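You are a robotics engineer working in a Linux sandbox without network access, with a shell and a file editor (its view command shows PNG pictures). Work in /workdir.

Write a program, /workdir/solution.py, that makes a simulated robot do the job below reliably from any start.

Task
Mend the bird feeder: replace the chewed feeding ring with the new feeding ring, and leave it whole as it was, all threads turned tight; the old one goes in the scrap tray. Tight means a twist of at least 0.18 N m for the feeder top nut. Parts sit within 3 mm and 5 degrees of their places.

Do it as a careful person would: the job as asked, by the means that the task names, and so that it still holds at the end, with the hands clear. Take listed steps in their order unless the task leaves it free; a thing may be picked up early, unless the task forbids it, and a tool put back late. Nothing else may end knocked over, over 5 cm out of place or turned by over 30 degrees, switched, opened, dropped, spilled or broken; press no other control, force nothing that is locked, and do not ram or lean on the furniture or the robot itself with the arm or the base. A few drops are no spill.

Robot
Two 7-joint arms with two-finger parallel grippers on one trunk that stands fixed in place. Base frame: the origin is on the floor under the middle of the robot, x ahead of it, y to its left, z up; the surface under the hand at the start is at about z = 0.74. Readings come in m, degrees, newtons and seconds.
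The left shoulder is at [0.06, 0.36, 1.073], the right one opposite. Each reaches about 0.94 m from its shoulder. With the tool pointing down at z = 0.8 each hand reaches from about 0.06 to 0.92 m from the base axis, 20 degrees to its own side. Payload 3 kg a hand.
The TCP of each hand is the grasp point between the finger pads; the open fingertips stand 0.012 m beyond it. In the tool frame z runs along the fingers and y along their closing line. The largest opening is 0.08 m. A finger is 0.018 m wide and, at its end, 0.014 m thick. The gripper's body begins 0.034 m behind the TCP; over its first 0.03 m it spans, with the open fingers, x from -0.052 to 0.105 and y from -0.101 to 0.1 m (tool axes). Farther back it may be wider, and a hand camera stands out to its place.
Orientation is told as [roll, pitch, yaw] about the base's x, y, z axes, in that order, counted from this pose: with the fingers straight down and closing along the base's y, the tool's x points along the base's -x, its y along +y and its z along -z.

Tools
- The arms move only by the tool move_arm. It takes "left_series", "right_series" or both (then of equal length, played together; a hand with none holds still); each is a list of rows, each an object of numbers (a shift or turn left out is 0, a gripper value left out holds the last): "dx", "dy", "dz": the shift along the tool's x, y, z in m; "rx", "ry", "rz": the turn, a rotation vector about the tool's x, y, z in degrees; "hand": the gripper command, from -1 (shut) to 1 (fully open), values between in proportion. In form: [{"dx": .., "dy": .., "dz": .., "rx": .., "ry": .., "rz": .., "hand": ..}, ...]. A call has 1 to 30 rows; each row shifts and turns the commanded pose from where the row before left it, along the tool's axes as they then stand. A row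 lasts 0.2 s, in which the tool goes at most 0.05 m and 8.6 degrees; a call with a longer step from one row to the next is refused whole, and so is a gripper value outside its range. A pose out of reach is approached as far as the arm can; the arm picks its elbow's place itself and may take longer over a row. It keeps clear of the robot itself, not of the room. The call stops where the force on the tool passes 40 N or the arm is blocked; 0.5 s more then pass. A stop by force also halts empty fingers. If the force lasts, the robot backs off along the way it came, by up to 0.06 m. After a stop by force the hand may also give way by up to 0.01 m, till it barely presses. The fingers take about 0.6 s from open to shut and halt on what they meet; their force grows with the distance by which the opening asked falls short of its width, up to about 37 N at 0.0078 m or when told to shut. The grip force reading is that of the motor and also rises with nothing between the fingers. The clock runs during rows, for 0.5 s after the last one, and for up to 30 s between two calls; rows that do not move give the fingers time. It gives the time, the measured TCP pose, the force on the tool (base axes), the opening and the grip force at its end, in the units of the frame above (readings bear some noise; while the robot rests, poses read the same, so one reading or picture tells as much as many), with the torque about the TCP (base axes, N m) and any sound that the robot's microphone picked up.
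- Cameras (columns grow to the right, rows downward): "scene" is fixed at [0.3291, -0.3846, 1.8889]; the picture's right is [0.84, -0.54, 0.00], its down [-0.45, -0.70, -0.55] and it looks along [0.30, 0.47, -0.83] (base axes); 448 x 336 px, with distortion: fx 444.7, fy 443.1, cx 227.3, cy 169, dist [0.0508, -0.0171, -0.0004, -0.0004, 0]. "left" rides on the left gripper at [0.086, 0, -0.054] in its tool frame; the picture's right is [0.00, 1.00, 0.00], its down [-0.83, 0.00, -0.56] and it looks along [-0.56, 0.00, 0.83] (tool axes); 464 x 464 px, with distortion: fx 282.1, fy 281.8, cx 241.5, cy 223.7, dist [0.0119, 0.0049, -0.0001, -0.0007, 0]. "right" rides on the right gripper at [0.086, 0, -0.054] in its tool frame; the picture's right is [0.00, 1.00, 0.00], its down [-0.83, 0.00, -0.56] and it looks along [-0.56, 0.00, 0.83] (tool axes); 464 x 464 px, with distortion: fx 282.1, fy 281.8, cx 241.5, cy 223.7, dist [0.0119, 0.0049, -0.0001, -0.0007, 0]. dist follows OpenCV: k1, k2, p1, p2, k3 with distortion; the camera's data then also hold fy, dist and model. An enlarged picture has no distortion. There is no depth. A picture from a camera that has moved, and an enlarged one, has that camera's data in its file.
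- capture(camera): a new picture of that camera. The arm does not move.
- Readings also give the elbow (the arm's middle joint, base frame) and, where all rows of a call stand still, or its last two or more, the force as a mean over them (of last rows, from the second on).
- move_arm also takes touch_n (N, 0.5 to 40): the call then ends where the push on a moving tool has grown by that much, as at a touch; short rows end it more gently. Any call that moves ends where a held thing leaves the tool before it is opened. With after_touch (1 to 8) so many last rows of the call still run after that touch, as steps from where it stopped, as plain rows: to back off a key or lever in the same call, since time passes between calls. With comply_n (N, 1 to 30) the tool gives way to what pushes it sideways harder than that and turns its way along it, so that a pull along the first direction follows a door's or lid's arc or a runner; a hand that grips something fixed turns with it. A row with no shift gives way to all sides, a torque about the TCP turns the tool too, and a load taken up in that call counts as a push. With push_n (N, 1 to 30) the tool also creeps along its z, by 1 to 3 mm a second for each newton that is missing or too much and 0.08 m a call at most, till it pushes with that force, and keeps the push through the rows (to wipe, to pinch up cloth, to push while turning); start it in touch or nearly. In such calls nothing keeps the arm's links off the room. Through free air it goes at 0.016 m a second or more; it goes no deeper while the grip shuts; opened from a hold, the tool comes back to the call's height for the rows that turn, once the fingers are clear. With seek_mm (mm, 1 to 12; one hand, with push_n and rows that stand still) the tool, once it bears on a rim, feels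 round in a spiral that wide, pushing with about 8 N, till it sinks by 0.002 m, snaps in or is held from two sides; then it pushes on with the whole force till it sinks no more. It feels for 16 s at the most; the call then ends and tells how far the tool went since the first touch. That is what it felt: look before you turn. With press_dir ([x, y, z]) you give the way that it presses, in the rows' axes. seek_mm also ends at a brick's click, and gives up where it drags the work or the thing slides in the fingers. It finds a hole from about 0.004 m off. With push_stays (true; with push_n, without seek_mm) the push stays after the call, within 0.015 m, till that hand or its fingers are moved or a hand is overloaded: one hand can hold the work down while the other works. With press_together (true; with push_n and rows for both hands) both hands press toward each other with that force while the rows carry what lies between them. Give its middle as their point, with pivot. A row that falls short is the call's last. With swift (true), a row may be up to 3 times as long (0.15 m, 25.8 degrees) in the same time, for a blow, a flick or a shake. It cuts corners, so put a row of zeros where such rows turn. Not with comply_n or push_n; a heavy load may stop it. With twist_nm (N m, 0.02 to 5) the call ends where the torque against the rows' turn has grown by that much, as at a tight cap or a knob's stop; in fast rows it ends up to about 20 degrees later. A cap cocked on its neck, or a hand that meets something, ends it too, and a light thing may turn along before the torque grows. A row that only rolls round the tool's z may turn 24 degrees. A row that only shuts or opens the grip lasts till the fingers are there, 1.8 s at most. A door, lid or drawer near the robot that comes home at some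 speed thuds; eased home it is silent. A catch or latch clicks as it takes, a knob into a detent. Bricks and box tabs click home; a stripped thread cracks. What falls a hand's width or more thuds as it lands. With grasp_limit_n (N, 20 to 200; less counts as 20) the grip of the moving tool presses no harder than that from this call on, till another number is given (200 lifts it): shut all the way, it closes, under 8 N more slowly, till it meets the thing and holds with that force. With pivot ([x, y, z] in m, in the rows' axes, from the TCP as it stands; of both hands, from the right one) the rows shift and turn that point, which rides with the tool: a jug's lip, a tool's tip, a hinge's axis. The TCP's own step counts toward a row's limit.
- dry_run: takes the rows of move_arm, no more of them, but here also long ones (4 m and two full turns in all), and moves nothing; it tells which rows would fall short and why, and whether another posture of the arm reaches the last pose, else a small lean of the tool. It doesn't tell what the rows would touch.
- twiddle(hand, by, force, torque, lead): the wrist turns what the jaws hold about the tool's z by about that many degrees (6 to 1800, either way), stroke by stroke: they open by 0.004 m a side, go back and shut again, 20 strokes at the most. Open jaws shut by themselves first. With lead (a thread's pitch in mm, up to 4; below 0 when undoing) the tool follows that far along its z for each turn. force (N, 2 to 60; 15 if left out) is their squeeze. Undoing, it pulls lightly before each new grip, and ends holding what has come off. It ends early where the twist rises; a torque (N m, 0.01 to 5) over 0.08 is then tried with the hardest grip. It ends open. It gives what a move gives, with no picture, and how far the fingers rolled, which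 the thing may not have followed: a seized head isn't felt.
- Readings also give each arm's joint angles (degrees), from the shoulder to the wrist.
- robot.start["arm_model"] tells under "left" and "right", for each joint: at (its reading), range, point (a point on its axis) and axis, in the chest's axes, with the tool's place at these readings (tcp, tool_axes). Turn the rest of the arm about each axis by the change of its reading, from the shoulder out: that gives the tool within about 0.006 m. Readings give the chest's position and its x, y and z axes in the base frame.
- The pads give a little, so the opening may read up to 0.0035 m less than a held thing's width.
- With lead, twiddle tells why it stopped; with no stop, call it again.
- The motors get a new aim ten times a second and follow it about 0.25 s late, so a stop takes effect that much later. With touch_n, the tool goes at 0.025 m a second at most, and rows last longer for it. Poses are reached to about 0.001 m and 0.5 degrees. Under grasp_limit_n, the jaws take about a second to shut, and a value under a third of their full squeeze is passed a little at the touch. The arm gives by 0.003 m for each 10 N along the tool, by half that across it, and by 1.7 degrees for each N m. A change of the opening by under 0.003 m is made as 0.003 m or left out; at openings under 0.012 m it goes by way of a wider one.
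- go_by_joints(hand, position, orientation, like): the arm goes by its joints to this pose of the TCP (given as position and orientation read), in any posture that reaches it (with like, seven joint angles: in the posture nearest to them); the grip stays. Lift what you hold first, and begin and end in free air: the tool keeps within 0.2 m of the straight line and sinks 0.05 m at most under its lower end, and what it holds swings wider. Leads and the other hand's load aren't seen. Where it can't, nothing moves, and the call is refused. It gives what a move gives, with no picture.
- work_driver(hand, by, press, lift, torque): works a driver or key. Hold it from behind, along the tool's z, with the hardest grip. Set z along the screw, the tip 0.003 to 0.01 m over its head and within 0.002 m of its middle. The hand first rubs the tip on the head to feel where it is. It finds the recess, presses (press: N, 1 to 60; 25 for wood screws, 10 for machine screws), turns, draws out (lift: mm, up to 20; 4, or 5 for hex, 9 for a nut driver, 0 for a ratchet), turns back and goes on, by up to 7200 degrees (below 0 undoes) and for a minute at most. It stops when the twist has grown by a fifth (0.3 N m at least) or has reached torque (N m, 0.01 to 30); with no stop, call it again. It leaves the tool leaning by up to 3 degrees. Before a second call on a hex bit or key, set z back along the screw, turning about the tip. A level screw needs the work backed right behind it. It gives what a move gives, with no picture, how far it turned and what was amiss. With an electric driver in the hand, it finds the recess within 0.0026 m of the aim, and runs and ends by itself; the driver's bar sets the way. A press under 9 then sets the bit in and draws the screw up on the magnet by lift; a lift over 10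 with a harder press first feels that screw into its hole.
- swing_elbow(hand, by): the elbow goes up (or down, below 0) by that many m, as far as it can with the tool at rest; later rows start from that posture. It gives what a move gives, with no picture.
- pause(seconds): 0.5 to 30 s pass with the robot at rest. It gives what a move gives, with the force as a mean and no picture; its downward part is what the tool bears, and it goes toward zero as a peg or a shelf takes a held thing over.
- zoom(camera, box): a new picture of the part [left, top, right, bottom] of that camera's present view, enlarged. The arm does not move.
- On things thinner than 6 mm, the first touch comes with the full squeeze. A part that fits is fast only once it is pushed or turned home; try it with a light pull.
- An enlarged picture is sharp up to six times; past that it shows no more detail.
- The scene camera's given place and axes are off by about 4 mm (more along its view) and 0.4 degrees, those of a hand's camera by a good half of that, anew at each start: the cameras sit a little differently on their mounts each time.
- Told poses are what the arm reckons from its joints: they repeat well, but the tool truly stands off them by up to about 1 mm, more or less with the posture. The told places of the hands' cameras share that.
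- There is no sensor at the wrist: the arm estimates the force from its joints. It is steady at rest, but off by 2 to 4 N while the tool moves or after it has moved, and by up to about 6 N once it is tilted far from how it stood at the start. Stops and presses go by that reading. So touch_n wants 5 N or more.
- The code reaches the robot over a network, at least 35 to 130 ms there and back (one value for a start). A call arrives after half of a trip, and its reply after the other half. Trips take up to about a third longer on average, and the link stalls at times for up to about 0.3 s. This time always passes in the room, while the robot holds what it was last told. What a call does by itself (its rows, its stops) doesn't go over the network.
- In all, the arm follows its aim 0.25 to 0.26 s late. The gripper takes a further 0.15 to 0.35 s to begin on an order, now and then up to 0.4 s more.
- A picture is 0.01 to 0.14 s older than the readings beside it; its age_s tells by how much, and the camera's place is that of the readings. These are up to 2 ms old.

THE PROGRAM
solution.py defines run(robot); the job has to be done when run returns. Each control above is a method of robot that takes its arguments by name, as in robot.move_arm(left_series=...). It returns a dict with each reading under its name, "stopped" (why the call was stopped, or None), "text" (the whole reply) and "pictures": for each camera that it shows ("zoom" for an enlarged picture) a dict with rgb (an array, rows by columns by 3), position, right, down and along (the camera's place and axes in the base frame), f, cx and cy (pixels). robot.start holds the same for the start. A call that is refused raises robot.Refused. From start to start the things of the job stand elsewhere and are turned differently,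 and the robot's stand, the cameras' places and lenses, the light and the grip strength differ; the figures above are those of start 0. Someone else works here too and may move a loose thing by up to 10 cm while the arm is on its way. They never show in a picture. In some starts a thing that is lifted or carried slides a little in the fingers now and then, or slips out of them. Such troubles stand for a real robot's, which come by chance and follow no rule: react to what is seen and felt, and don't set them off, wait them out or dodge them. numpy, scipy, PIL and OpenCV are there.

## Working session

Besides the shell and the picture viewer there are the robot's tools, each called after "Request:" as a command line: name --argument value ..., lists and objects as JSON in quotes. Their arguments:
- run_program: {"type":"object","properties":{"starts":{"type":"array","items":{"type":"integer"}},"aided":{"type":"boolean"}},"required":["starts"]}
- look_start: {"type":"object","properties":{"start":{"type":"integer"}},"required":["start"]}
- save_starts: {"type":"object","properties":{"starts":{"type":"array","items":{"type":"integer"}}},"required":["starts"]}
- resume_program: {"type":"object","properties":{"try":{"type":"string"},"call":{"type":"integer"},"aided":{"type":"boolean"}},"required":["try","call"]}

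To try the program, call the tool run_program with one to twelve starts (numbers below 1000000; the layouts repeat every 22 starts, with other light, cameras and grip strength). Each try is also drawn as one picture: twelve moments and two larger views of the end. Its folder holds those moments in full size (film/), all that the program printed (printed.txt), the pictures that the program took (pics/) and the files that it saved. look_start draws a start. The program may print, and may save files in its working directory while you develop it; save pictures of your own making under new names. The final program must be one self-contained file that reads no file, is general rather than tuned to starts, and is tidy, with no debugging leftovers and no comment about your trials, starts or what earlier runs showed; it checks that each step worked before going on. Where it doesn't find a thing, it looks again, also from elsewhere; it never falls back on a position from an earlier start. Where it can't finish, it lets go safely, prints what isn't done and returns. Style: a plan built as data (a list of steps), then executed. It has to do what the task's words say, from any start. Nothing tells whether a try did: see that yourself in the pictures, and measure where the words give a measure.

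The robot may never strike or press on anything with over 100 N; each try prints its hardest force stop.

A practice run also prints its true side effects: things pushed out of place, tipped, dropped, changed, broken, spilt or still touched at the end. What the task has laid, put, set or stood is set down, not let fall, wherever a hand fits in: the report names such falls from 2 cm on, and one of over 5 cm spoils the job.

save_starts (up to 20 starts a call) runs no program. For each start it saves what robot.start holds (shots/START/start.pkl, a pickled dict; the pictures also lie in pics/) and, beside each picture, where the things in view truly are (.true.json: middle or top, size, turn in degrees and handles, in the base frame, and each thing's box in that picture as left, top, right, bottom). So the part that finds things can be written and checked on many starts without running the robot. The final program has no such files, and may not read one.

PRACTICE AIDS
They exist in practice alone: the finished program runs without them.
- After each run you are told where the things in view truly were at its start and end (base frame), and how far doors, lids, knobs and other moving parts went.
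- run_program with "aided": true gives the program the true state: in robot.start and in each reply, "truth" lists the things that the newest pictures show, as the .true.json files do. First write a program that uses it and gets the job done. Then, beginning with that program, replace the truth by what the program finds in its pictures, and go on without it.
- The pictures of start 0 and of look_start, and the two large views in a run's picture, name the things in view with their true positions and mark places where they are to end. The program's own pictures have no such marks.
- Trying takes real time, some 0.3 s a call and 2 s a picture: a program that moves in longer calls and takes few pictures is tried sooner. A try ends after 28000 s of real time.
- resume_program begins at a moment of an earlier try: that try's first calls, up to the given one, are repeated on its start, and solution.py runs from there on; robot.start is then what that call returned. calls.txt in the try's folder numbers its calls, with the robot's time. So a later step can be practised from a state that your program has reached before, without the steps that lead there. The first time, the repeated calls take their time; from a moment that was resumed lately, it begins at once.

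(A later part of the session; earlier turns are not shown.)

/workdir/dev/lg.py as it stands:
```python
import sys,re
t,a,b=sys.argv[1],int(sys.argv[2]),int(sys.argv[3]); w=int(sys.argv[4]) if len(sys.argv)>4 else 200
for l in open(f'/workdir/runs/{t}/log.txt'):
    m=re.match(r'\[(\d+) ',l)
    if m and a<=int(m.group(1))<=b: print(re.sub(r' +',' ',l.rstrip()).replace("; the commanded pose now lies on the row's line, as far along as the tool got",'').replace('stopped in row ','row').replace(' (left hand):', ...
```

```bash
cd /workdir/dev; ls; wc -l src/*; python lg.py 050_start85 295 360 220
```

```text
a.txt
b.txt
ba.py
build.sh
dbg.py
e1.py
e10.py
e11.py
e12.py
e13.py
e14.py
e2.py
e3.py
e4.py
e5.py
e6.py
e7.py
e8.py
e9.py
ed.py
geo.py
kin.py
lg.py
lib.py
m.png
m2.png
m3.png
mk.sh
mkdrop.py
mkres.py
mont.py
p.py
res.py
scenes0.png
scenes1.png
sec.json
src
src_v1
t1.py
t10.py
t11.py
t2.py
t3.py
t4.py
t5.py
t6.py
t7.py
t8.py
t9.py
vis.py
x1.py
x2.py
x3.py
x4.py
x5.py
xa.py
xj.py
   86 src/10_head.py
  136 src/20_shapes.py
  258 src/30_vision.py
   66 src/35_table.py
  275 src/40_arms.py
   50 src/45_grips.py
  391 src/50_bench.py
  540 src/60_job.py
 1802 total
[296 543s] mv l [0.7311 0.1224 0.9073] yaw -240 d [-0.4 0.5 0.7] F [-3.2 3.4 4.6] T [0.16 0.3 0.01] w 0.0253 {'push_n': 6}
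[299 548s] seen roof [0.7312 0.1217 0.8469] lean 0.2 0.78/0.90 err [-0.7 -1.3 0.9] tilt 0 yaw -85.0
[299 548s] seen nut [0.7317 0.1213 0.893 ] lean 0.2 0.76/0.65 0.74/0.65 0.78/0.65 err [-0.3 -0.7 1. ] tilt 0 yaw -83.0
[299 548s] gap 2.09
[302 556s] mv l [0.7337 0.1217 0.9063] yaw -186 d [2. 0.4 0.3] F [ 4. -1.4 5.7] T [0.22 0.34 0.09] w 0.027 {'push_n': 6}
[303 559s] mv l [0.7331 0.1208 0.9054] yaw -240 d [-0.6 -0.9 -0.7] F [-2.9 3.2 13.9] T [0.03 0.18 0.08] w 0.027 {'push_n': 15, 'twist_nm': 0.25}
[303 559s] twists [0.08] 0.0
[305 565s] mv l [0.7322 0.1216 0.8968] yaw 100 d [-1.5 -0.1 -9.3] F [-0.2 0.5 -2.4] T [ 0.14 0.09 -0.03] w 0.042
[306 565s] seen roof [0.7327 0.1219 0.8467] lean 0.1 0.79/0.91 err [-0.3 -0.1 0.7] tilt 0 yaw -86.0
[306 565s] seen nut [0.7332 0.121 0.8919] lean 0.3 0.62/0.69 0.62/0.69 0.67/0.67 err [ 0.2 -1. 0.9] tilt 0 yaw -63.0
[306 565s] gap 1.16
[309 573s] mv l [0.7322 0.1217 0.9051] yaw -0 d [-1. 0.7 -0.5] F [-5.7 3.5 13.4] T [0.15 0.33 0.09] w 0.0255 {'push_n': 15, 'twist_nm': 0.25}
[309 573s] twists [0.09] 0.0
[310 578s] mv l [0.7348 0.123 0.9044] yaw -100 d [ 1.6 2. -0.8] F [-1.5 6.1 13.8] T [0.05 0.35 0.04] w 0.0253 {'push_n': 15, 'twist_nm': 0.25}
[310 578s] twists [0.04] 0.0
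[311 581s] mv l [0.7358 0.122 0.9043] yaw -150 d [ 1. -1. 0.2] F [ 3.5 0.9 -0.8] T [ 0.03 0.35 -0.19] w 0.0253 {'push_n': 15, 'twist_nm': 0.25} row12 TWIST;
[311 581s] twists [0.25] 0.0
[312 582s] mv l [0.7359 0.1219 0.9043] yaw -153 d [ 0.1 -0.1 0. ] F [-4.2 3.7 15.5] T [-0.06 0.41 0.39] w 0.0253 {'push_n': 15}
[312 582s] twists [0.25 0.39] 0.0
[313 583s] mv l [0.736 0.1219 0.9043] yaw -157 d [ 0.2 -0.1 0. ] F [-4. 2.8 13.9] T [0.09 0.38 0.47] w 0.0253 {'push_n': 15}
[313 583s] twists [0.25 0.39 0.47] 0.0
[314 584s] mv l [0.7363 0.1218 0.9043] yaw -161 d [ 0.5 -0.2 0. ] F [-3.7 3.8 14. ] T [0.09 0.42 0.45] w 0.0255 {'push_n': 15}
[316 586s] seen roof [0.7351 0.1198 0.847 ] lean 0.2 0.80/0.89 err [ 0.2 -1.1 1. ] tilt 0 yaw -86.0
[316 586s] seen nut [0.7325 0.1191 0.8895] lean 0.1 0.64/0.91 0.60/0.94 0.66/0.97 err [-2.5 -1.9 -0.5] tilt 0 yaw 43.0
[316 586s] gap -1.53
[317 588s] mv l [0.7363 0.1224 0.9658] yaw -162 d [-0.2 0.4 -8.1] F [ 0. 0.1 -0.4] T [ 0.19 0.11 -0.04] w 0.0424
[317 588s] joints left [ -11. 29. -25. 50. -34. 32. -206.] [ 39. 57. 41. 118. 77. 73. 112.]
[317 588s] STEP put the chewed ring in the scrap tray cpu 49
[317 588s] way old ring right tilt 0 yaw 0 lean 0 lands 0
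[326 607s] exam old ring right cam [0.9 1.8 0.4] [ 0.5201 -0.1507 0.7402] axis [0.0036 0.001 1. ] lean 0.2 [('0', 0.84, 0.84), ('177', 0.61, 0.59)] err [-0.8 -0.6 0.2] tilt 0 yaw -83.0
[328 618s] seen old ring [ 0.52 -0.1508 0.7402] lean 0.3 0.81/0.86 err [-0.9 -0.8 0.2] tilt 0 yaw -83.0
[330 621s] mv r [ 0.5205 -0.1511 0.7655] yaw 0 d [ 0. -0.6 0.1] F [-0.3 1.1 0.2] T [ 0.08 -0.12 0.2 ] w 0.08 {'touch_n': 9}
[332 624s] mv r [ 0.5205 -0.1509 0.7781] yaw 0 d [ 0. -0.4 0.7] F [-1.3 -0.3 -0.5] T [ 0.17 -0.13 -0.14] w 0.0564 {'touch_n': 12}
[333 624s] held old ring off [-0.2 0. 0.6] tilt 0.6 0.70/0.74 err [0.5 0.1 0.7] tilt 0 yaw -83.0
[335 627s] seen tray [ 0.6975 -0.1288 0.7387] lean 0.3 0.86/0.94 err [-2.4 1.2 -1.3] tilt 0 yaw -90.0
[337 629s] held old ring off [0.3 0.1 0.3] tilt 0.0 0.73/0.73 err [ 0.4 -0.2 -0. ] tilt 1 yaw -83.0
[338 631s] mv r [ 0.6978 -0.1287 0.7791] yaw 0 d [ 0.3 -0.3 1.1] F [-1.9 0.5 0.8] T [ 0.08 -0.31 0.21] w 0.0564 {'touch_n': 8}
[339 634s] mv r [ 0.6977 -0.1284 0.77 ] yaw 0 d [ 0.2 0. 10.2] F [-0.9 -0.1 0.7] T [ 0.17 -0.21 0.14] w 0.0564 {'touch_n': 6} row8 TOUCH
[339 634s] lowered old ring 0.1
[343 638s] seen old ring [ 0.6974 -0.1284 0.7441] lean 0.1 0.80/0.83 err [-0.6 -0.4 0.1] tilt 0 yaw -83.0
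[344 641s] mv r [ 0.3578 -0.4576 1.0714] yaw -0 d [-2.2 2.4 0.8] F [-0.4 0.4 -0.2] T [ 0.14 0.04 -0.03] w 0.08
[344 641s] joints left [-34. -45. 15. 157. 11. 67. -28.] [-34. -45. 15. 157. 11. 67. -28.]
[344 641s] joints right [ 24. -54. -43. 88. -30. 21. -79.] [ 70. 50. -17. 156. 97. 75. 81.]
[344 641s] STEP check the feeder cpu 56
[346 644s] seen dish [0.733 0.12 0.7414] lean 0.7 0.76/0.93 err [-0.9 -1.2 1. ] tilt 0 yaw -84.0
[346 644s] seated roof [-0.5 0.2 -0.4] 0.0
[346 644s] seated nut [-3.2 -0.6 -2. ] 0.0
[346 644s] Trouble: the nut does not sit in its place.
[350 649s] seen dish [0.7332 0.12 0.7413] lean 0.8 0.77/0.91 err [-0.8 -1.1 0.9] tilt 0 yaw -84.0
[350 649s] seated roof [-0.5 0.2 -0.4] 0.0
[350 649s] seated nut [-3.2 -0.6 -2. ] 0.0
[350 649s] Trouble: the nut does not sit in its place.
[352 651s] seen dish [0.7331 0.1201 0.7412] lean 0.8 0.76/0.90 err [-0.8 -1.1 0.8] tilt 0 yaw -84.0
[352 651s] seated roof [-0.5 0.2 -0.4] 0.0
[352 651s] seated nut [-3.2 -0.6 -2. ] 0.0
[352 651s] Trouble: the nut does not sit in its place.
[354 652s] seen dish [0.7331 0.1201 0.7412] lean 0.8 0.76/0.91 err [-0.8 -1.1 0.8] tilt 0 yaw -84.0
[354 652s] seated roof [-0.5 0.2 -0.4] 0.0
[354 652s] seated nut [-3.2 -0.6 -2. ] 0.0
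[354 652s] Trouble: the nut does not sit in its place.
[356 654s] seen dish [0.7332 0.1201 0.7412] lean 0.7 0.76/0.91 err [-0.8 -1.1 0.8] tilt 0 yaw -84.0
[356 654s] seated roof [-0.5 0.2 -0.4] 0.0
[356 654s] seated nut [-3.2 -0.6 -2. ] 0.0
[356 654s] Trouble: the nut does not sit in its place.
[357 658s] Not done: check the feeder.
```

```bash
cd /workdir/dev; cat src/60_job.py
```

```text
# ---------------------------------------------------------------- the work

PITCH, THREAD = 0.00125, 0.007   # the nut's rise in a turn, and from its seat to where it comes free
TWIST = 0.35                     # N m; well over the 0.18 asked for, as the wrist's reading is rough
PRESS = 15                       # N; holds the feeder down on the table against that twist
# Where to try next, from the spot that was measured, when a part does not go in.
SEEK = [np.zeros(3)] * 2 + list(around(0.0012, 0.0, np.arange(5) * 0.8 * np.pi))


class Job(Bench):
    """The steps of the job. Each one starts from whatever state the bench is in, so it can be tried again."""

    # -- taking and putting down

    def holder(self, name):
        return next((hand for hand in self.hands if hand.part == name), None)

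    def way_to(self, name, hands, grips):
        """The first of the grips in which one of the hands can take the part, or None."""
        without = self.stack if name in self.stack else [name]
        ways = (self.approach(hands, grip, self.at[name], without, 0.003) for grip in grips)
        return next(filter(None, ways), None)

    def come_to(self, name, way):
        """Bring an open hand round a part. False if the part was not where it was thought to be."""
        hand, mounted = way.hand, name in self.stack
        self.clear_for(hand)
        if hand.opening < 0.078:
            hand.open()
        if not hand.mount_error and not self.examine(hand, name):
            self.search(hand, name)
            return False
        if mounted and not self.check_feeder(hand, way.stance.standoff):
            return False
        self.travel(hand, way.grip.stance(self.at[name], way.stance.yaw).standoff)
        moved = self.close_up(hand, name)
        if moved is None:
            self.search(hand, 'dish' if mounted else name)
        if moved is None or moved > 0.012:
            return False
        stance = way.grip.stance(self.at[name], way.stance.yaw)
        hand.go(stance.toward(hand.aim, 0.5), step=0.015)
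        touched = hand.go(hand.corrected(stance), step=0.005, touch_n=9)
        if touched and np.linalg.norm(hand.pose.p - stance.pose.p) > 0.003:
            hand.go(stance.standoff, step=0.015)
            return False
        return True

    def check_feeder(self, hand, stance):
        """Look at the feeder from over a stance. False if it had been moved."""
        self.travel(hand, stance.shifted(UP * max(0, self.level + 0.23 - stance.pose.p[2])))
        moved = self.close_up(hand, 'dish', 0.015)
        if moved is None:
            self.search(hand, 'dish')
        return moved is not None and moved < 0.015

    def pick_up(self, name, hand, grips):
        """Pick a part up, from the table or off the rod: in one of the grips, else in any. Gives the hand with it."""
        for _ in range(24 if self.on_rim(name) else 6):
            if self.holder(name):
                return self.holder(name)
            if name in self.stack:
                self.make_way(name, self.at[name])
            way = self.way_to(name, [hand], grips)
            if not way and name not in self.stack:
                way = self.way_to(name, self.hands, any_grips(name, self.at[name].lean))
            NOTE('way', self, name, way)
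            if not way:
                self.fetch_from_under_roof(name)
            elif self.come_to(name, way):
                way.hand.shut(name, way.grip)
                if not self.lift(way.hand):
                    self.let_go(way.hand, self.at[name])
                    self.check_feeder(way.hand, way.hand.aim)
                    if not self.on_rim(name):
                        raise Trouble(f'the {name} does not come away')
        raise Trouble(f'the hand did not get to the {name}')

    def fetch_from_under_roof(self, name):
        """Move a loose part that no hand can get at, with the roof out of the way meanwhile."""
        if name in self.stack or self.stack[-1] != 'roof' or self.off_axis(self.middle(name)) > 0.15:
            raise Trouble(f'no hand can get at the {name}')
        self.park('roof')
        self.park(name)
        self.mount('roof')

    def take(self, name, hand, grip):
        """Get a part into that hand and grip, by way of other grips and spots if it has fallen or is hemmed in."""
        for _ in range(5):
            holder = self.pick_up(name, hand, [grip])
            if holder is hand and hand.grip.like(grip):
                return
            self.put_aside(holder, holder.pose.p, (hand, grip))
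        raise Trouble(f'the {name} cannot be held as it has to be')

    def make_way(self, name, pose):
        """Move a loose part that keeps the hand from holding a part at a pose on the feeder."""
        def free(*without):
            return self.approach(self.hands[:1], GRIPS[name], pose, [*self.stack, name, *without], 0.003)

        if not free() and not any(hand.part for hand in self.hands):
            for other in GRIPS:
                if other not in self.stack and free(other):
                    return self.park(other)

    def lift(self, hand):
        """Raise the part just gripped until it is free. False, with the part back down, if it holds on."""
        name, start = hand.part, hand.aim
        mounted = name in self.stack
        axis = self.at['dish'].axis if mounted else UP
        if self.on_rim(name):
            free = self.ease_off_rim(hand)
        else:
            free = not hand.go(start.shifted(axis * 0.012), step=0.003, touch_n=6 if name == 'nut' and mounted else 12)
        if not free:
            hand.go(start, step=0.003, touch_n=14)
            return False
        if mounted:
            self.stack.remove(name)
            hand.go(start.shifted(axis * (SEAT['tip'] + 0.018 - SEAT[name])), step=0.012)
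        self.inspect(hand)
        return True

    def on_rim(self, name):
        """Whether a loose part leans on the rim of the dish, where it may be caught."""
        beyond = self.off_axis(self.middle(name)) - SHAPES['dish'].radius
        return 8 < self.at[name].lean < 50 and abs(beyond) < SHAPES[name].radius

    def ease_off_rim(self, hand):
        """Draw the part up. True if it was free; if it takes the dish along, the dish's weight is left to work on it.

        The part creeps in the fingers meanwhile, so it then needs a new grip in any case.
        """
        slack, start, axis, free = hand.force[2], hand.aim, hand.load.axis, True
        for rise in (0.008, 0.013, 0.018):
            hand.go(start.shifted(axis * rise), step=0.003)
            for _ in range(4):
                NOTE('pull', self, hand, rise, slack)
                if hand.force[2] > slack - 5:
                    break
                free = False
                hand.wait(5)
        return free

    def lower(self, hand, stance, axis, force):
        """Lower the tool along an axis toward a stance until its part touches. Gives how far short it stays."""
        def over():
            return (hand.pose.p - stance.pose.p) @ axis

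        if over() < 0.012 or not hand.go(hand.corrected(stance.shifted(axis * 0.008)), step=0.005, touch_n=force + 2):
            hand.go(hand.aim.shifted(axis * (-over() - 0.009)), step=0.002, touch_n=force)
        NOTE('lowered', self, hand, over())
        return over()

    def let_go(self, hand, pose):
        """Open the fingers, draw back, and see whether the part has stayed at a pose."""
        name = hand.part
        self.note(name, pose)
        hand.open(hand.grip.width + 0.014)
        hand.go(hand.aim.standoff, step=0.015)
        hand.open()
        if self.close_up(hand, name) is None:
            if name in self.stack:
                self.stack.remove(name)
            self.search(hand, name)

    def set_down(self, hand, spot, without=(), also=None):
        """Carry the part to a spot on the table or in the tray and release it. False if something is in the way."""
        name = hand.part
        way = self.approach([hand], landing(name, hand.grip)[1], spot, [name, *without], 0.002, True, also)
        if not way:
            return False
        self.travel(hand, way.stance.shifted(UP * 0.03))
        with contextlib.suppress(Trouble):
            self.inspect(hand)
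        if self.lower(hand, landing(name, hand.grip)[1].stance(spot, way.stance.yaw), UP, 6) > 0.006:
            hand.go(hand.aim.shifted(UP * 0.04), step=0.015)
            return False
        self.let_go(hand, upright(*hand.load.p[:2], spot.p[2]) if hand.load.lean < 30 else hand.load)
        return True

    def put_aside(self, hand, near, *takers):
        """Put the hand's part on a free spot of the table."""
        tried = []
        for _ in range(3):
            spot = self.parking(hand, near, takers, tried)
            NOTE('spot', self, hand.part, spot)
            if self.set_down(hand, spot):
                return
            tried.append(spot.p)
        raise Trouble(f'the {hand.part} could not be set down')

    def park(self, name):
        """Put a part aside, to be mounted later."""
        hand, grip = self.hands[0], GRIPS[name]
        self.put_aside(self.pick_up(name, hand, [grip]), self.at['dish'].p - [0.08, 0, 0], (hand, grip))

    # -- the rings

    def ready_new_ring(self):
        """Move the new ring to where it can be held from the side, unless it stands so already."""
        name, hand = 'new ring', self.hands[0]
        if not self.holder(name) and self.gap(self.middle(name)[None], [name]) < 0.04 and not self.examine(hand, name):
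            self.search(hand, name)
        if self.holder(name) or not self.approach([hand], GRIPS[name], self.at[name], [name], 0.01):
            holder = self.pick_up(name, hand, [RING_FROM_ABOVE])
            self.put_aside(holder, self.at['dish'].p + [0, 0.15 * hand.side, 0], (hand, GRIPS[name]))

    def tray_hand(self):
        return min(self.hands, key=lambda h: np.linalg.norm(self.at['tray'].p - h.arm.points[0]))

    def take_old_ring_off(self):
        """Stand the old ring on the table, if possible within reach of the hand nearest to the tray."""
        holder = self.pick_up('old ring', self.hands[0], [GRIPS['old ring']])
        takers = [(hand, RING_FROM_ABOVE) for hand in (self.tray_hand(), holder)]
        self.put_aside(holder, (self.at['dish'].p + self.at['tray'].p) / 2, *takers)

    def in_tray(self):
        place = self.at['tray'].into(self.middle('old ring'))
        return bool(np.all(np.abs(place[:2]) < Tray.half[:2] - 0.02) and place[2] < Tray.floor + 0.032)

    def across_tray(self, yaw):
        """Whether fingers at that yaw would open along the tray's long side."""
        return abs(tool_axes(yaw)[:, 1] @ self.at['tray'].R[:, 0]) > 0.8

    def scrap_old_ring(self):
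        hand = self.tray_hand()
        if hand.part or not self.in_tray():
            self.take('old ring', hand, RING_FROM_ABOVE)
            for stance in self.viewpoints(hand, self.at['tray'].p, 0.14)[:1]:
                self.travel(hand, stance)
            if self.close_up(hand, 'tray', 0.015) is None:
                self.search(hand, 'tray')
            floor = upright(*self.at['tray'].p[:2], self.level + Tray.floor)
            if not self.set_down(hand, floor, ['tray'], self.across_tray) or not self.in_tray():
                raise Trouble('the old ring is not in the tray')
        self.rest(hand)

    # -- building up

    def rod_view(self, hand, yaw):
        """The stance from which the camera sees the rod's tip past, or through, the part."""
        stance = hand.grip.stance(self.seat('tip').shifted(UP * 0.025), yaw)
        return stance.shifted(-stance.pose.R[:, 0] * (0.08 if hand.grip.tilt < 45 else 0))

    def yaw_to_mount(self, hand):
        way = self.approach([hand], hand.grip, self.seat(hand.part), [*self.stack, hand.part], 0.002, True,
                            lambda yaw: self.can_stand(hand, self.rod_view(hand, yaw)))
        if not way:
            raise Trouble(f'the hand has no room to put the {hand.part} on')
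        return way.stance.yaw

    def aim_at_rod(self, hand, yaw):
        """Hold the part over the feeder and measure the rod's tip. Gives the pose that the part is to take."""
        name = hand.part
        for _ in range(4):
            tip = self.seat('tip')
            self.travel(hand, self.rod_view(hand, yaw))
            self.inspect(hand)
            view = hand.look(tip.out(around(0.035 if hand.grip.tilt < 45 else 0.025, 0.0, CIRCLE)))
            others = self.things(['rod'])
            rough = locate(view, [(SHAPES['tip'], 0.0)], [tip], others, 0.012, (0.002, 0.0005, 0.01, 1))
            NOTE('seen', self, 'tip', rough)
            if rough:
                self.note('dish', self.at['dish'].shifted((rough.p - tip.p) * [1, 1, 0]))
                goal = self.seat(name)
                if name == 'tube':
                    ring = locate(view, self.group('new ring'), [self.seat('new ring')], self.things(['new ring']),
                                  0.002, (0.001, 0.0005, 0.01, 1))
                    NOTE('seen', self, 'new ring', ring)
                    if ring:
                        goal = goal.shifted((ring.p - self.seat('new ring').p) * [1, 1, 0])
                return goal
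            self.search(hand, 'dish')
        raise Trouble('the rod does not show')

    def thread_on(self, hand, height=0.0):
        """Put the part over the rod and down to that height over its seat."""
        name, yaw = hand.part, self.yaw_to_mount(hand)
        for attempt, offset in enumerate(SEEK):
            if attempt % 3 != 2 and (attempt < 2 or self.over_rod(hand)):
                goal = self.aim_at_rod(hand, yaw)
            aim = goal.shifted(offset + goal.axis * height)
            catch = {'tube': 0.008, 'new ring': 0.008}.get(name, SEAT['tip'] + 0.002 - SEAT[name] - height)
            ready = hand.grip.stance(aim.shifted(aim.axis * (catch + 0.005)), yaw)
            if self.over_rod(hand):
                hand.go(ready.shifted(aim.axis * ((hand.pose.p - ready.pose.p) @ aim.axis)), step=0.02)
                if hand.go(hand.corrected(ready.shifted(aim.axis * 0.006)), step=0.005, touch_n=9):
                    hand.go(hand.aim.shifted(UP * 0.01), step=0.005)
            hand.settle(ready, 0.0004)
            over = self.slide_down(hand, aim)
            if over > 0.0028 and abs(over - catch) < 0.004:
                hand.feel_in(-aim.axis)
                over = aim.into(self.inspect(hand).p)[2]
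                NOTE('felt', over)
                if 0.0028 < over < catch - 0.004:
                    over = self.slide_down(hand, aim)
            if over < 0.0028:
                return
            hand.go(hand.aim.shifted(aim.axis * max(0.006, catch + 0.005 - over)), step=0.005)
            if attempt % 3 == 0:
                hand.go(hand.grip.stance(self.seat('tip').shifted(UP * 0.025), yaw), step=0.012)
        raise Trouble(f'the {name} does not go onto the rod')

    def slide_down(self, hand, goal):
        """Lower the part toward a pose until it touches. Gives how far over that pose it stays."""
        over = self.lower(hand, hand.grip.stance(goal, hand.aim.yaw), goal.axis, 7)
        return over if abs(over) < 0.0015 else goal.into(self.inspect(hand).p)[2]

    def over_rod(self, hand):
        return self.seat('tip').into(hand.load.p)[2] > 0.004

    def check_seated(self, name):
        place = self.seat(name).into(self.at[name].p)
        askew = angle(self.at[name].axis, self.at['dish'].axis)
        NOTE('seated', self, name, place, askew)
        if np.linalg.norm(place[:2]) > 0.003 or abs(place[2]) > 0.003 or askew > 3:
            raise Trouble(f'the {name} does not sit in its place')

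    def mount(self, name):
        """Put a part in its place on the feeder."""
        hand = self.hands[0]
        self.make_way(name, self.seat(name))
        self.take(name, hand, GRIPS[name])
        self.thread_on(hand)
        self.stack.append(name)
        self.let_go(hand, hand.load)
        self.check_seated(name)

    # -- the nut

    def stroke_range(self, hand):
        """The longest run of yaws through which the hand can turn the nut."""
        points, best, run = hand_points(0.04), [], []
        for yaw in range(-240, 150, 10):
            stance = GRIPS['nut'].stance(self.seat('nut'), yaw)
            reach = hand.arm.reach(stance)
            free = reach and reach[0] > 8 and self.clearance(stance.pose.out(points), [*self.stack, 'nut']) > 0.005
            run = run + [yaw] if free else []
            best = max(best, run, key=len)
        if len(best) < 8:
            raise Trouble('the hand has no room to turn the nut')
        return best[0], best[-1]

    def come_to_nut(self):
        for _ in range(5):
            way = self.way_to('nut', self.hands[:1], [GRIPS['nut']])
            if way and self.come_to('nut', way):
                return
        raise Trouble('the hand did not get to the nut')

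    def nut_gap(self, hand):
        """Measure, with the fingers open round it, how far the nut stands over the roof."""
        nut = self.at['nut']
        view = hand.look(nut.out(np.vstack([around(0.034, z, CIRCLE) for z in (-0.02, 0.02)])))
        for name, lifts in (('roof', [0]), ('nut', np.arange(-0.003, 0.0031, 0.001))):
            guesses = [self.at[name].shifted(UP * lift) for lift in lifts]
            pose = locate(view, self.group(name), guesses, self.things([name]), 0.005, (0.002, 0.002, 0.5, 1))
            NOTE('seen', self, name, pose)
            if not pose:
                raise Trouble('the nut is not between the fingers')
            if name == 'roof':
                self.note('dish', self.at['dish'].shifted(pose.p - self.at['roof'].p))
            self.at[name] = Pose(pose.p, self.at['dish'].R)
        gap = self.at['roof'].into(self.at['nut'].p)[2] - (SEAT['nut'] - SEAT['roof'])
        NOTE('gap', self, gap)
        return gap

    def new_grip(self, hand, yaw, measure):
        """Let go of the nut, turn back to a yaw and grip it again. Gives its gap if that is to be measured."""
        hand.open(0.042)
        hand.roll_to(yaw)
        gap = self.nut_gap(hand) if measure else None
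        hand.settle(GRIPS['nut'].stance(self.at['nut'], yaw), 0.0007)
        hand.shut('nut', GRIPS['nut'])
        return gap

    def turn_nut(self, hand, yaw, **options):
        start = hand.aim.yaw
        stopped = hand.roll_to(yaw, (yaw - start) / 360 * PITCH, **options)
        self.at['nut'] = self.at['nut'].shifted(self.at['dish'].axis * (hand.stance.yaw - start) / 360 * PITCH)
        return stopped

    def unscrew(self):
        hand = self.hands[0]
        if 'nut' not in self.stack:
            return
        self.come_to_nut()
        low, high = self.stroke_range(hand)
        for stroke in range(int(2 * THREAD / PITCH * 360 / (high - low))):
            gap = self.new_grip(hand, low, stroke % 3 == 0)
            if gap is not None and gap < 0.0012:
                self.turn_nut(hand, low + 40, turn=8, push_n=PRESS)
                self.turn_nut(hand, high, push_n=4)
            else:
                self.turn_nut(hand, high)
            if self.seat('nut').into(self.at['nut'].p)[2] > THREAD + 0.0003 and self.lift(hand):
                return
        raise Trouble('the nut does not come off')

    def screw_on(self):
        hand = self.hands[0]
        low, high = self.stroke_range(hand)
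        if 'roof' not in self.stack:
            self.mount('roof')
        if 'nut' in self.stack:
            self.come_to_nut()
        else:
            self.take('nut', hand, GRIPS['nut'])
            self.thread_on(hand, THREAD)
            self.stack.append('nut')
            self.at['nut'] = hand.load
            self.turn_nut(hand, low, turn=12, push_n=5)
        idle = []
        for stroke in range(int(2 * THREAD / PITCH * 360 / (high - low))):
            guess = self.seat('nut').into(self.at['nut'].p)[2]
            gap = self.new_grip(hand, high, stroke % 2 == 0 or guess < 0.003)
            free_run = ((guess if gap is None else gap) - 0.0011) / PITCH * 360
            if free_run > 20:
                self.turn_nut(hand, max(low, high - free_run), push_n=6)
                idle.append(hand.torque[2])
            if self.tighten(hand, low, np.median(idle) if idle else 0.15):
                hand.open(0.042)
                gap = self.nut_gap(hand)
                hand.go(hand.aim.shifted(UP * 0.07), step=0.015)
                if gap > 0.0012:
                    raise Trouble('the nut binds before it is down')
                return
        raise Trouble('the nut does not get tight')

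    def tighten(self, hand, low, idle):
        """Turn on slowly, pressing the feeder down so that it stays put. True once the nut is tight.

        idle is the twist that the wrist reads while the nut runs free.
        """
        twists = []
        while hand.aim.yaw > low + 10:
            if twists:
                stopped = self.turn_nut(hand, hand.aim.yaw - 4, turn=3, push_n=PRESS)
            else:
                stopped = self.turn_nut(hand, max(low, hand.aim.yaw - 100), turn=5, push_n=PRESS, twist_nm=0.25)
            twists.append(0.25 if stopped else hand.torque[2] - idle)
            NOTE('twists', np.round(twists, 2), round(idle, 2))
            if min(twists[-2:]) > TWIST and len(twists) > 1 or len(twists) > 10 and np.median(twists) > 0.75 * TWIST:
                self.turn_nut(hand, hand.aim.yaw - 4, turn=3, push_n=PRESS)
                return True
            if max(twists[-3:]) < 0.22:
                twists = []
        return False

    # -- the end

    def check_whole(self):
        """See that the feeder stands whole, and draw the hands back."""
        hand = self.hands[0]
        if not self.check_feeder(hand, plain(*(self.at['dish'].p + [-0.08, 0, 0.25]))):
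            raise Trouble('the feeder is not where it was')
        for name in ('roof', 'nut'):
            self.check_seated(name)
        for hand in self.hands:
            self.rest(hand)

    def empty(self, hand):
        """Leave a hand open and drawn back, with what it carried on the table."""
        if hand.part and hand.part not in self.stack:
            grip = GRIPS[hand.part]
            self.put_aside(hand, hand.pose.p, (self.hands[0], grip), (hand, grip))
        elif hand.opening < 0.078:
            hand.open()
            hand.go(hand.aim.standoff, step=0.015)

    def recover(self):
        """Get back to a state from which a step can start over."""
        for hand in self.hands:
            if hand.wound and hand.pose.p[2] > self.level + 0.2:
                self.rest(hand)
            self.empty(hand)
            if hand.lost and hand.lost[0] not in self.stack:
                name, pose = hand.lost
                self.at[name] = upright(*pose.p[:2], self.level)
                self.search(hand, name)
            hand.lost = None

    def put_straight_down(self, hand):
        if hand.part and hand.part not in self.stack:
            hand.go(hand.aim.shifted(UP * (self.level - hand.pose.p[2])), step=0.005, touch_n=6)
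            hand.part = None

    def give_up(self):
        """Put down whatever is held, and draw the hands back."""
        for hand, action in itertools.product(self.hands, (self.empty, self.put_straight_down, self.empty, self.rest)):
            with contextlib.suppress(*self.mishaps):
                action(hand)


PLAN = [
    ('find the things', Job.survey),
    ('check the camera on the feeder', Job.measure_feeder),
    ('unscrew the nut', Job.unscrew),
    ('put the nut aside', Job.park, 'nut'),
    ('take the roof off', Job.park, 'roof'),
    ('take the collar off', Job.park, 'collar'),
    ('get the new ring ready', Job.ready_new_ring),
    ('take the tube off', Job.park, 'tube'),
    ('take the chewed ring off', Job.take_old_ring_off),
    ('put the new ring on', Job.mount, 'new ring'),
    ('put the tube on', Job.mount, 'tube'),
    ('put the collar on', Job.mount, 'collar'),
    ('put the roof on', Job.mount, 'roof'),
    ('screw the nut on tight', Job.screw_on),
    ('put the chewed ring in the scrap tray', Job.scrap_old_ring),
    ('check the feeder', Job.check_whole),
]
TRIES = 5


def perform(job, step, arguments):
    """Do a step, starting it over after trouble. Gives the last trouble, or None if it worked."""
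    trouble = None
    for _ in range(TRIES):
        try:
            if trouble:
                job.recover()
            step(job, *arguments)
            return None
        except job.mishaps as error:
            trouble = error
            print(f'Trouble: {trouble}.')
    return trouble


def run(robot):
    job = Job(robot)
    for index, (title, step, *arguments) in enumerate(PLAN):
        NOTE('step', job, title)
        if perform(job, step, arguments):
            job.give_up()
            print('Not done: ' + '; '.join(title for title, *_ in PLAN[index:]) + '.')
            return
    print('The feeder is mended and the chewed ring is in the scrap tray.')
```

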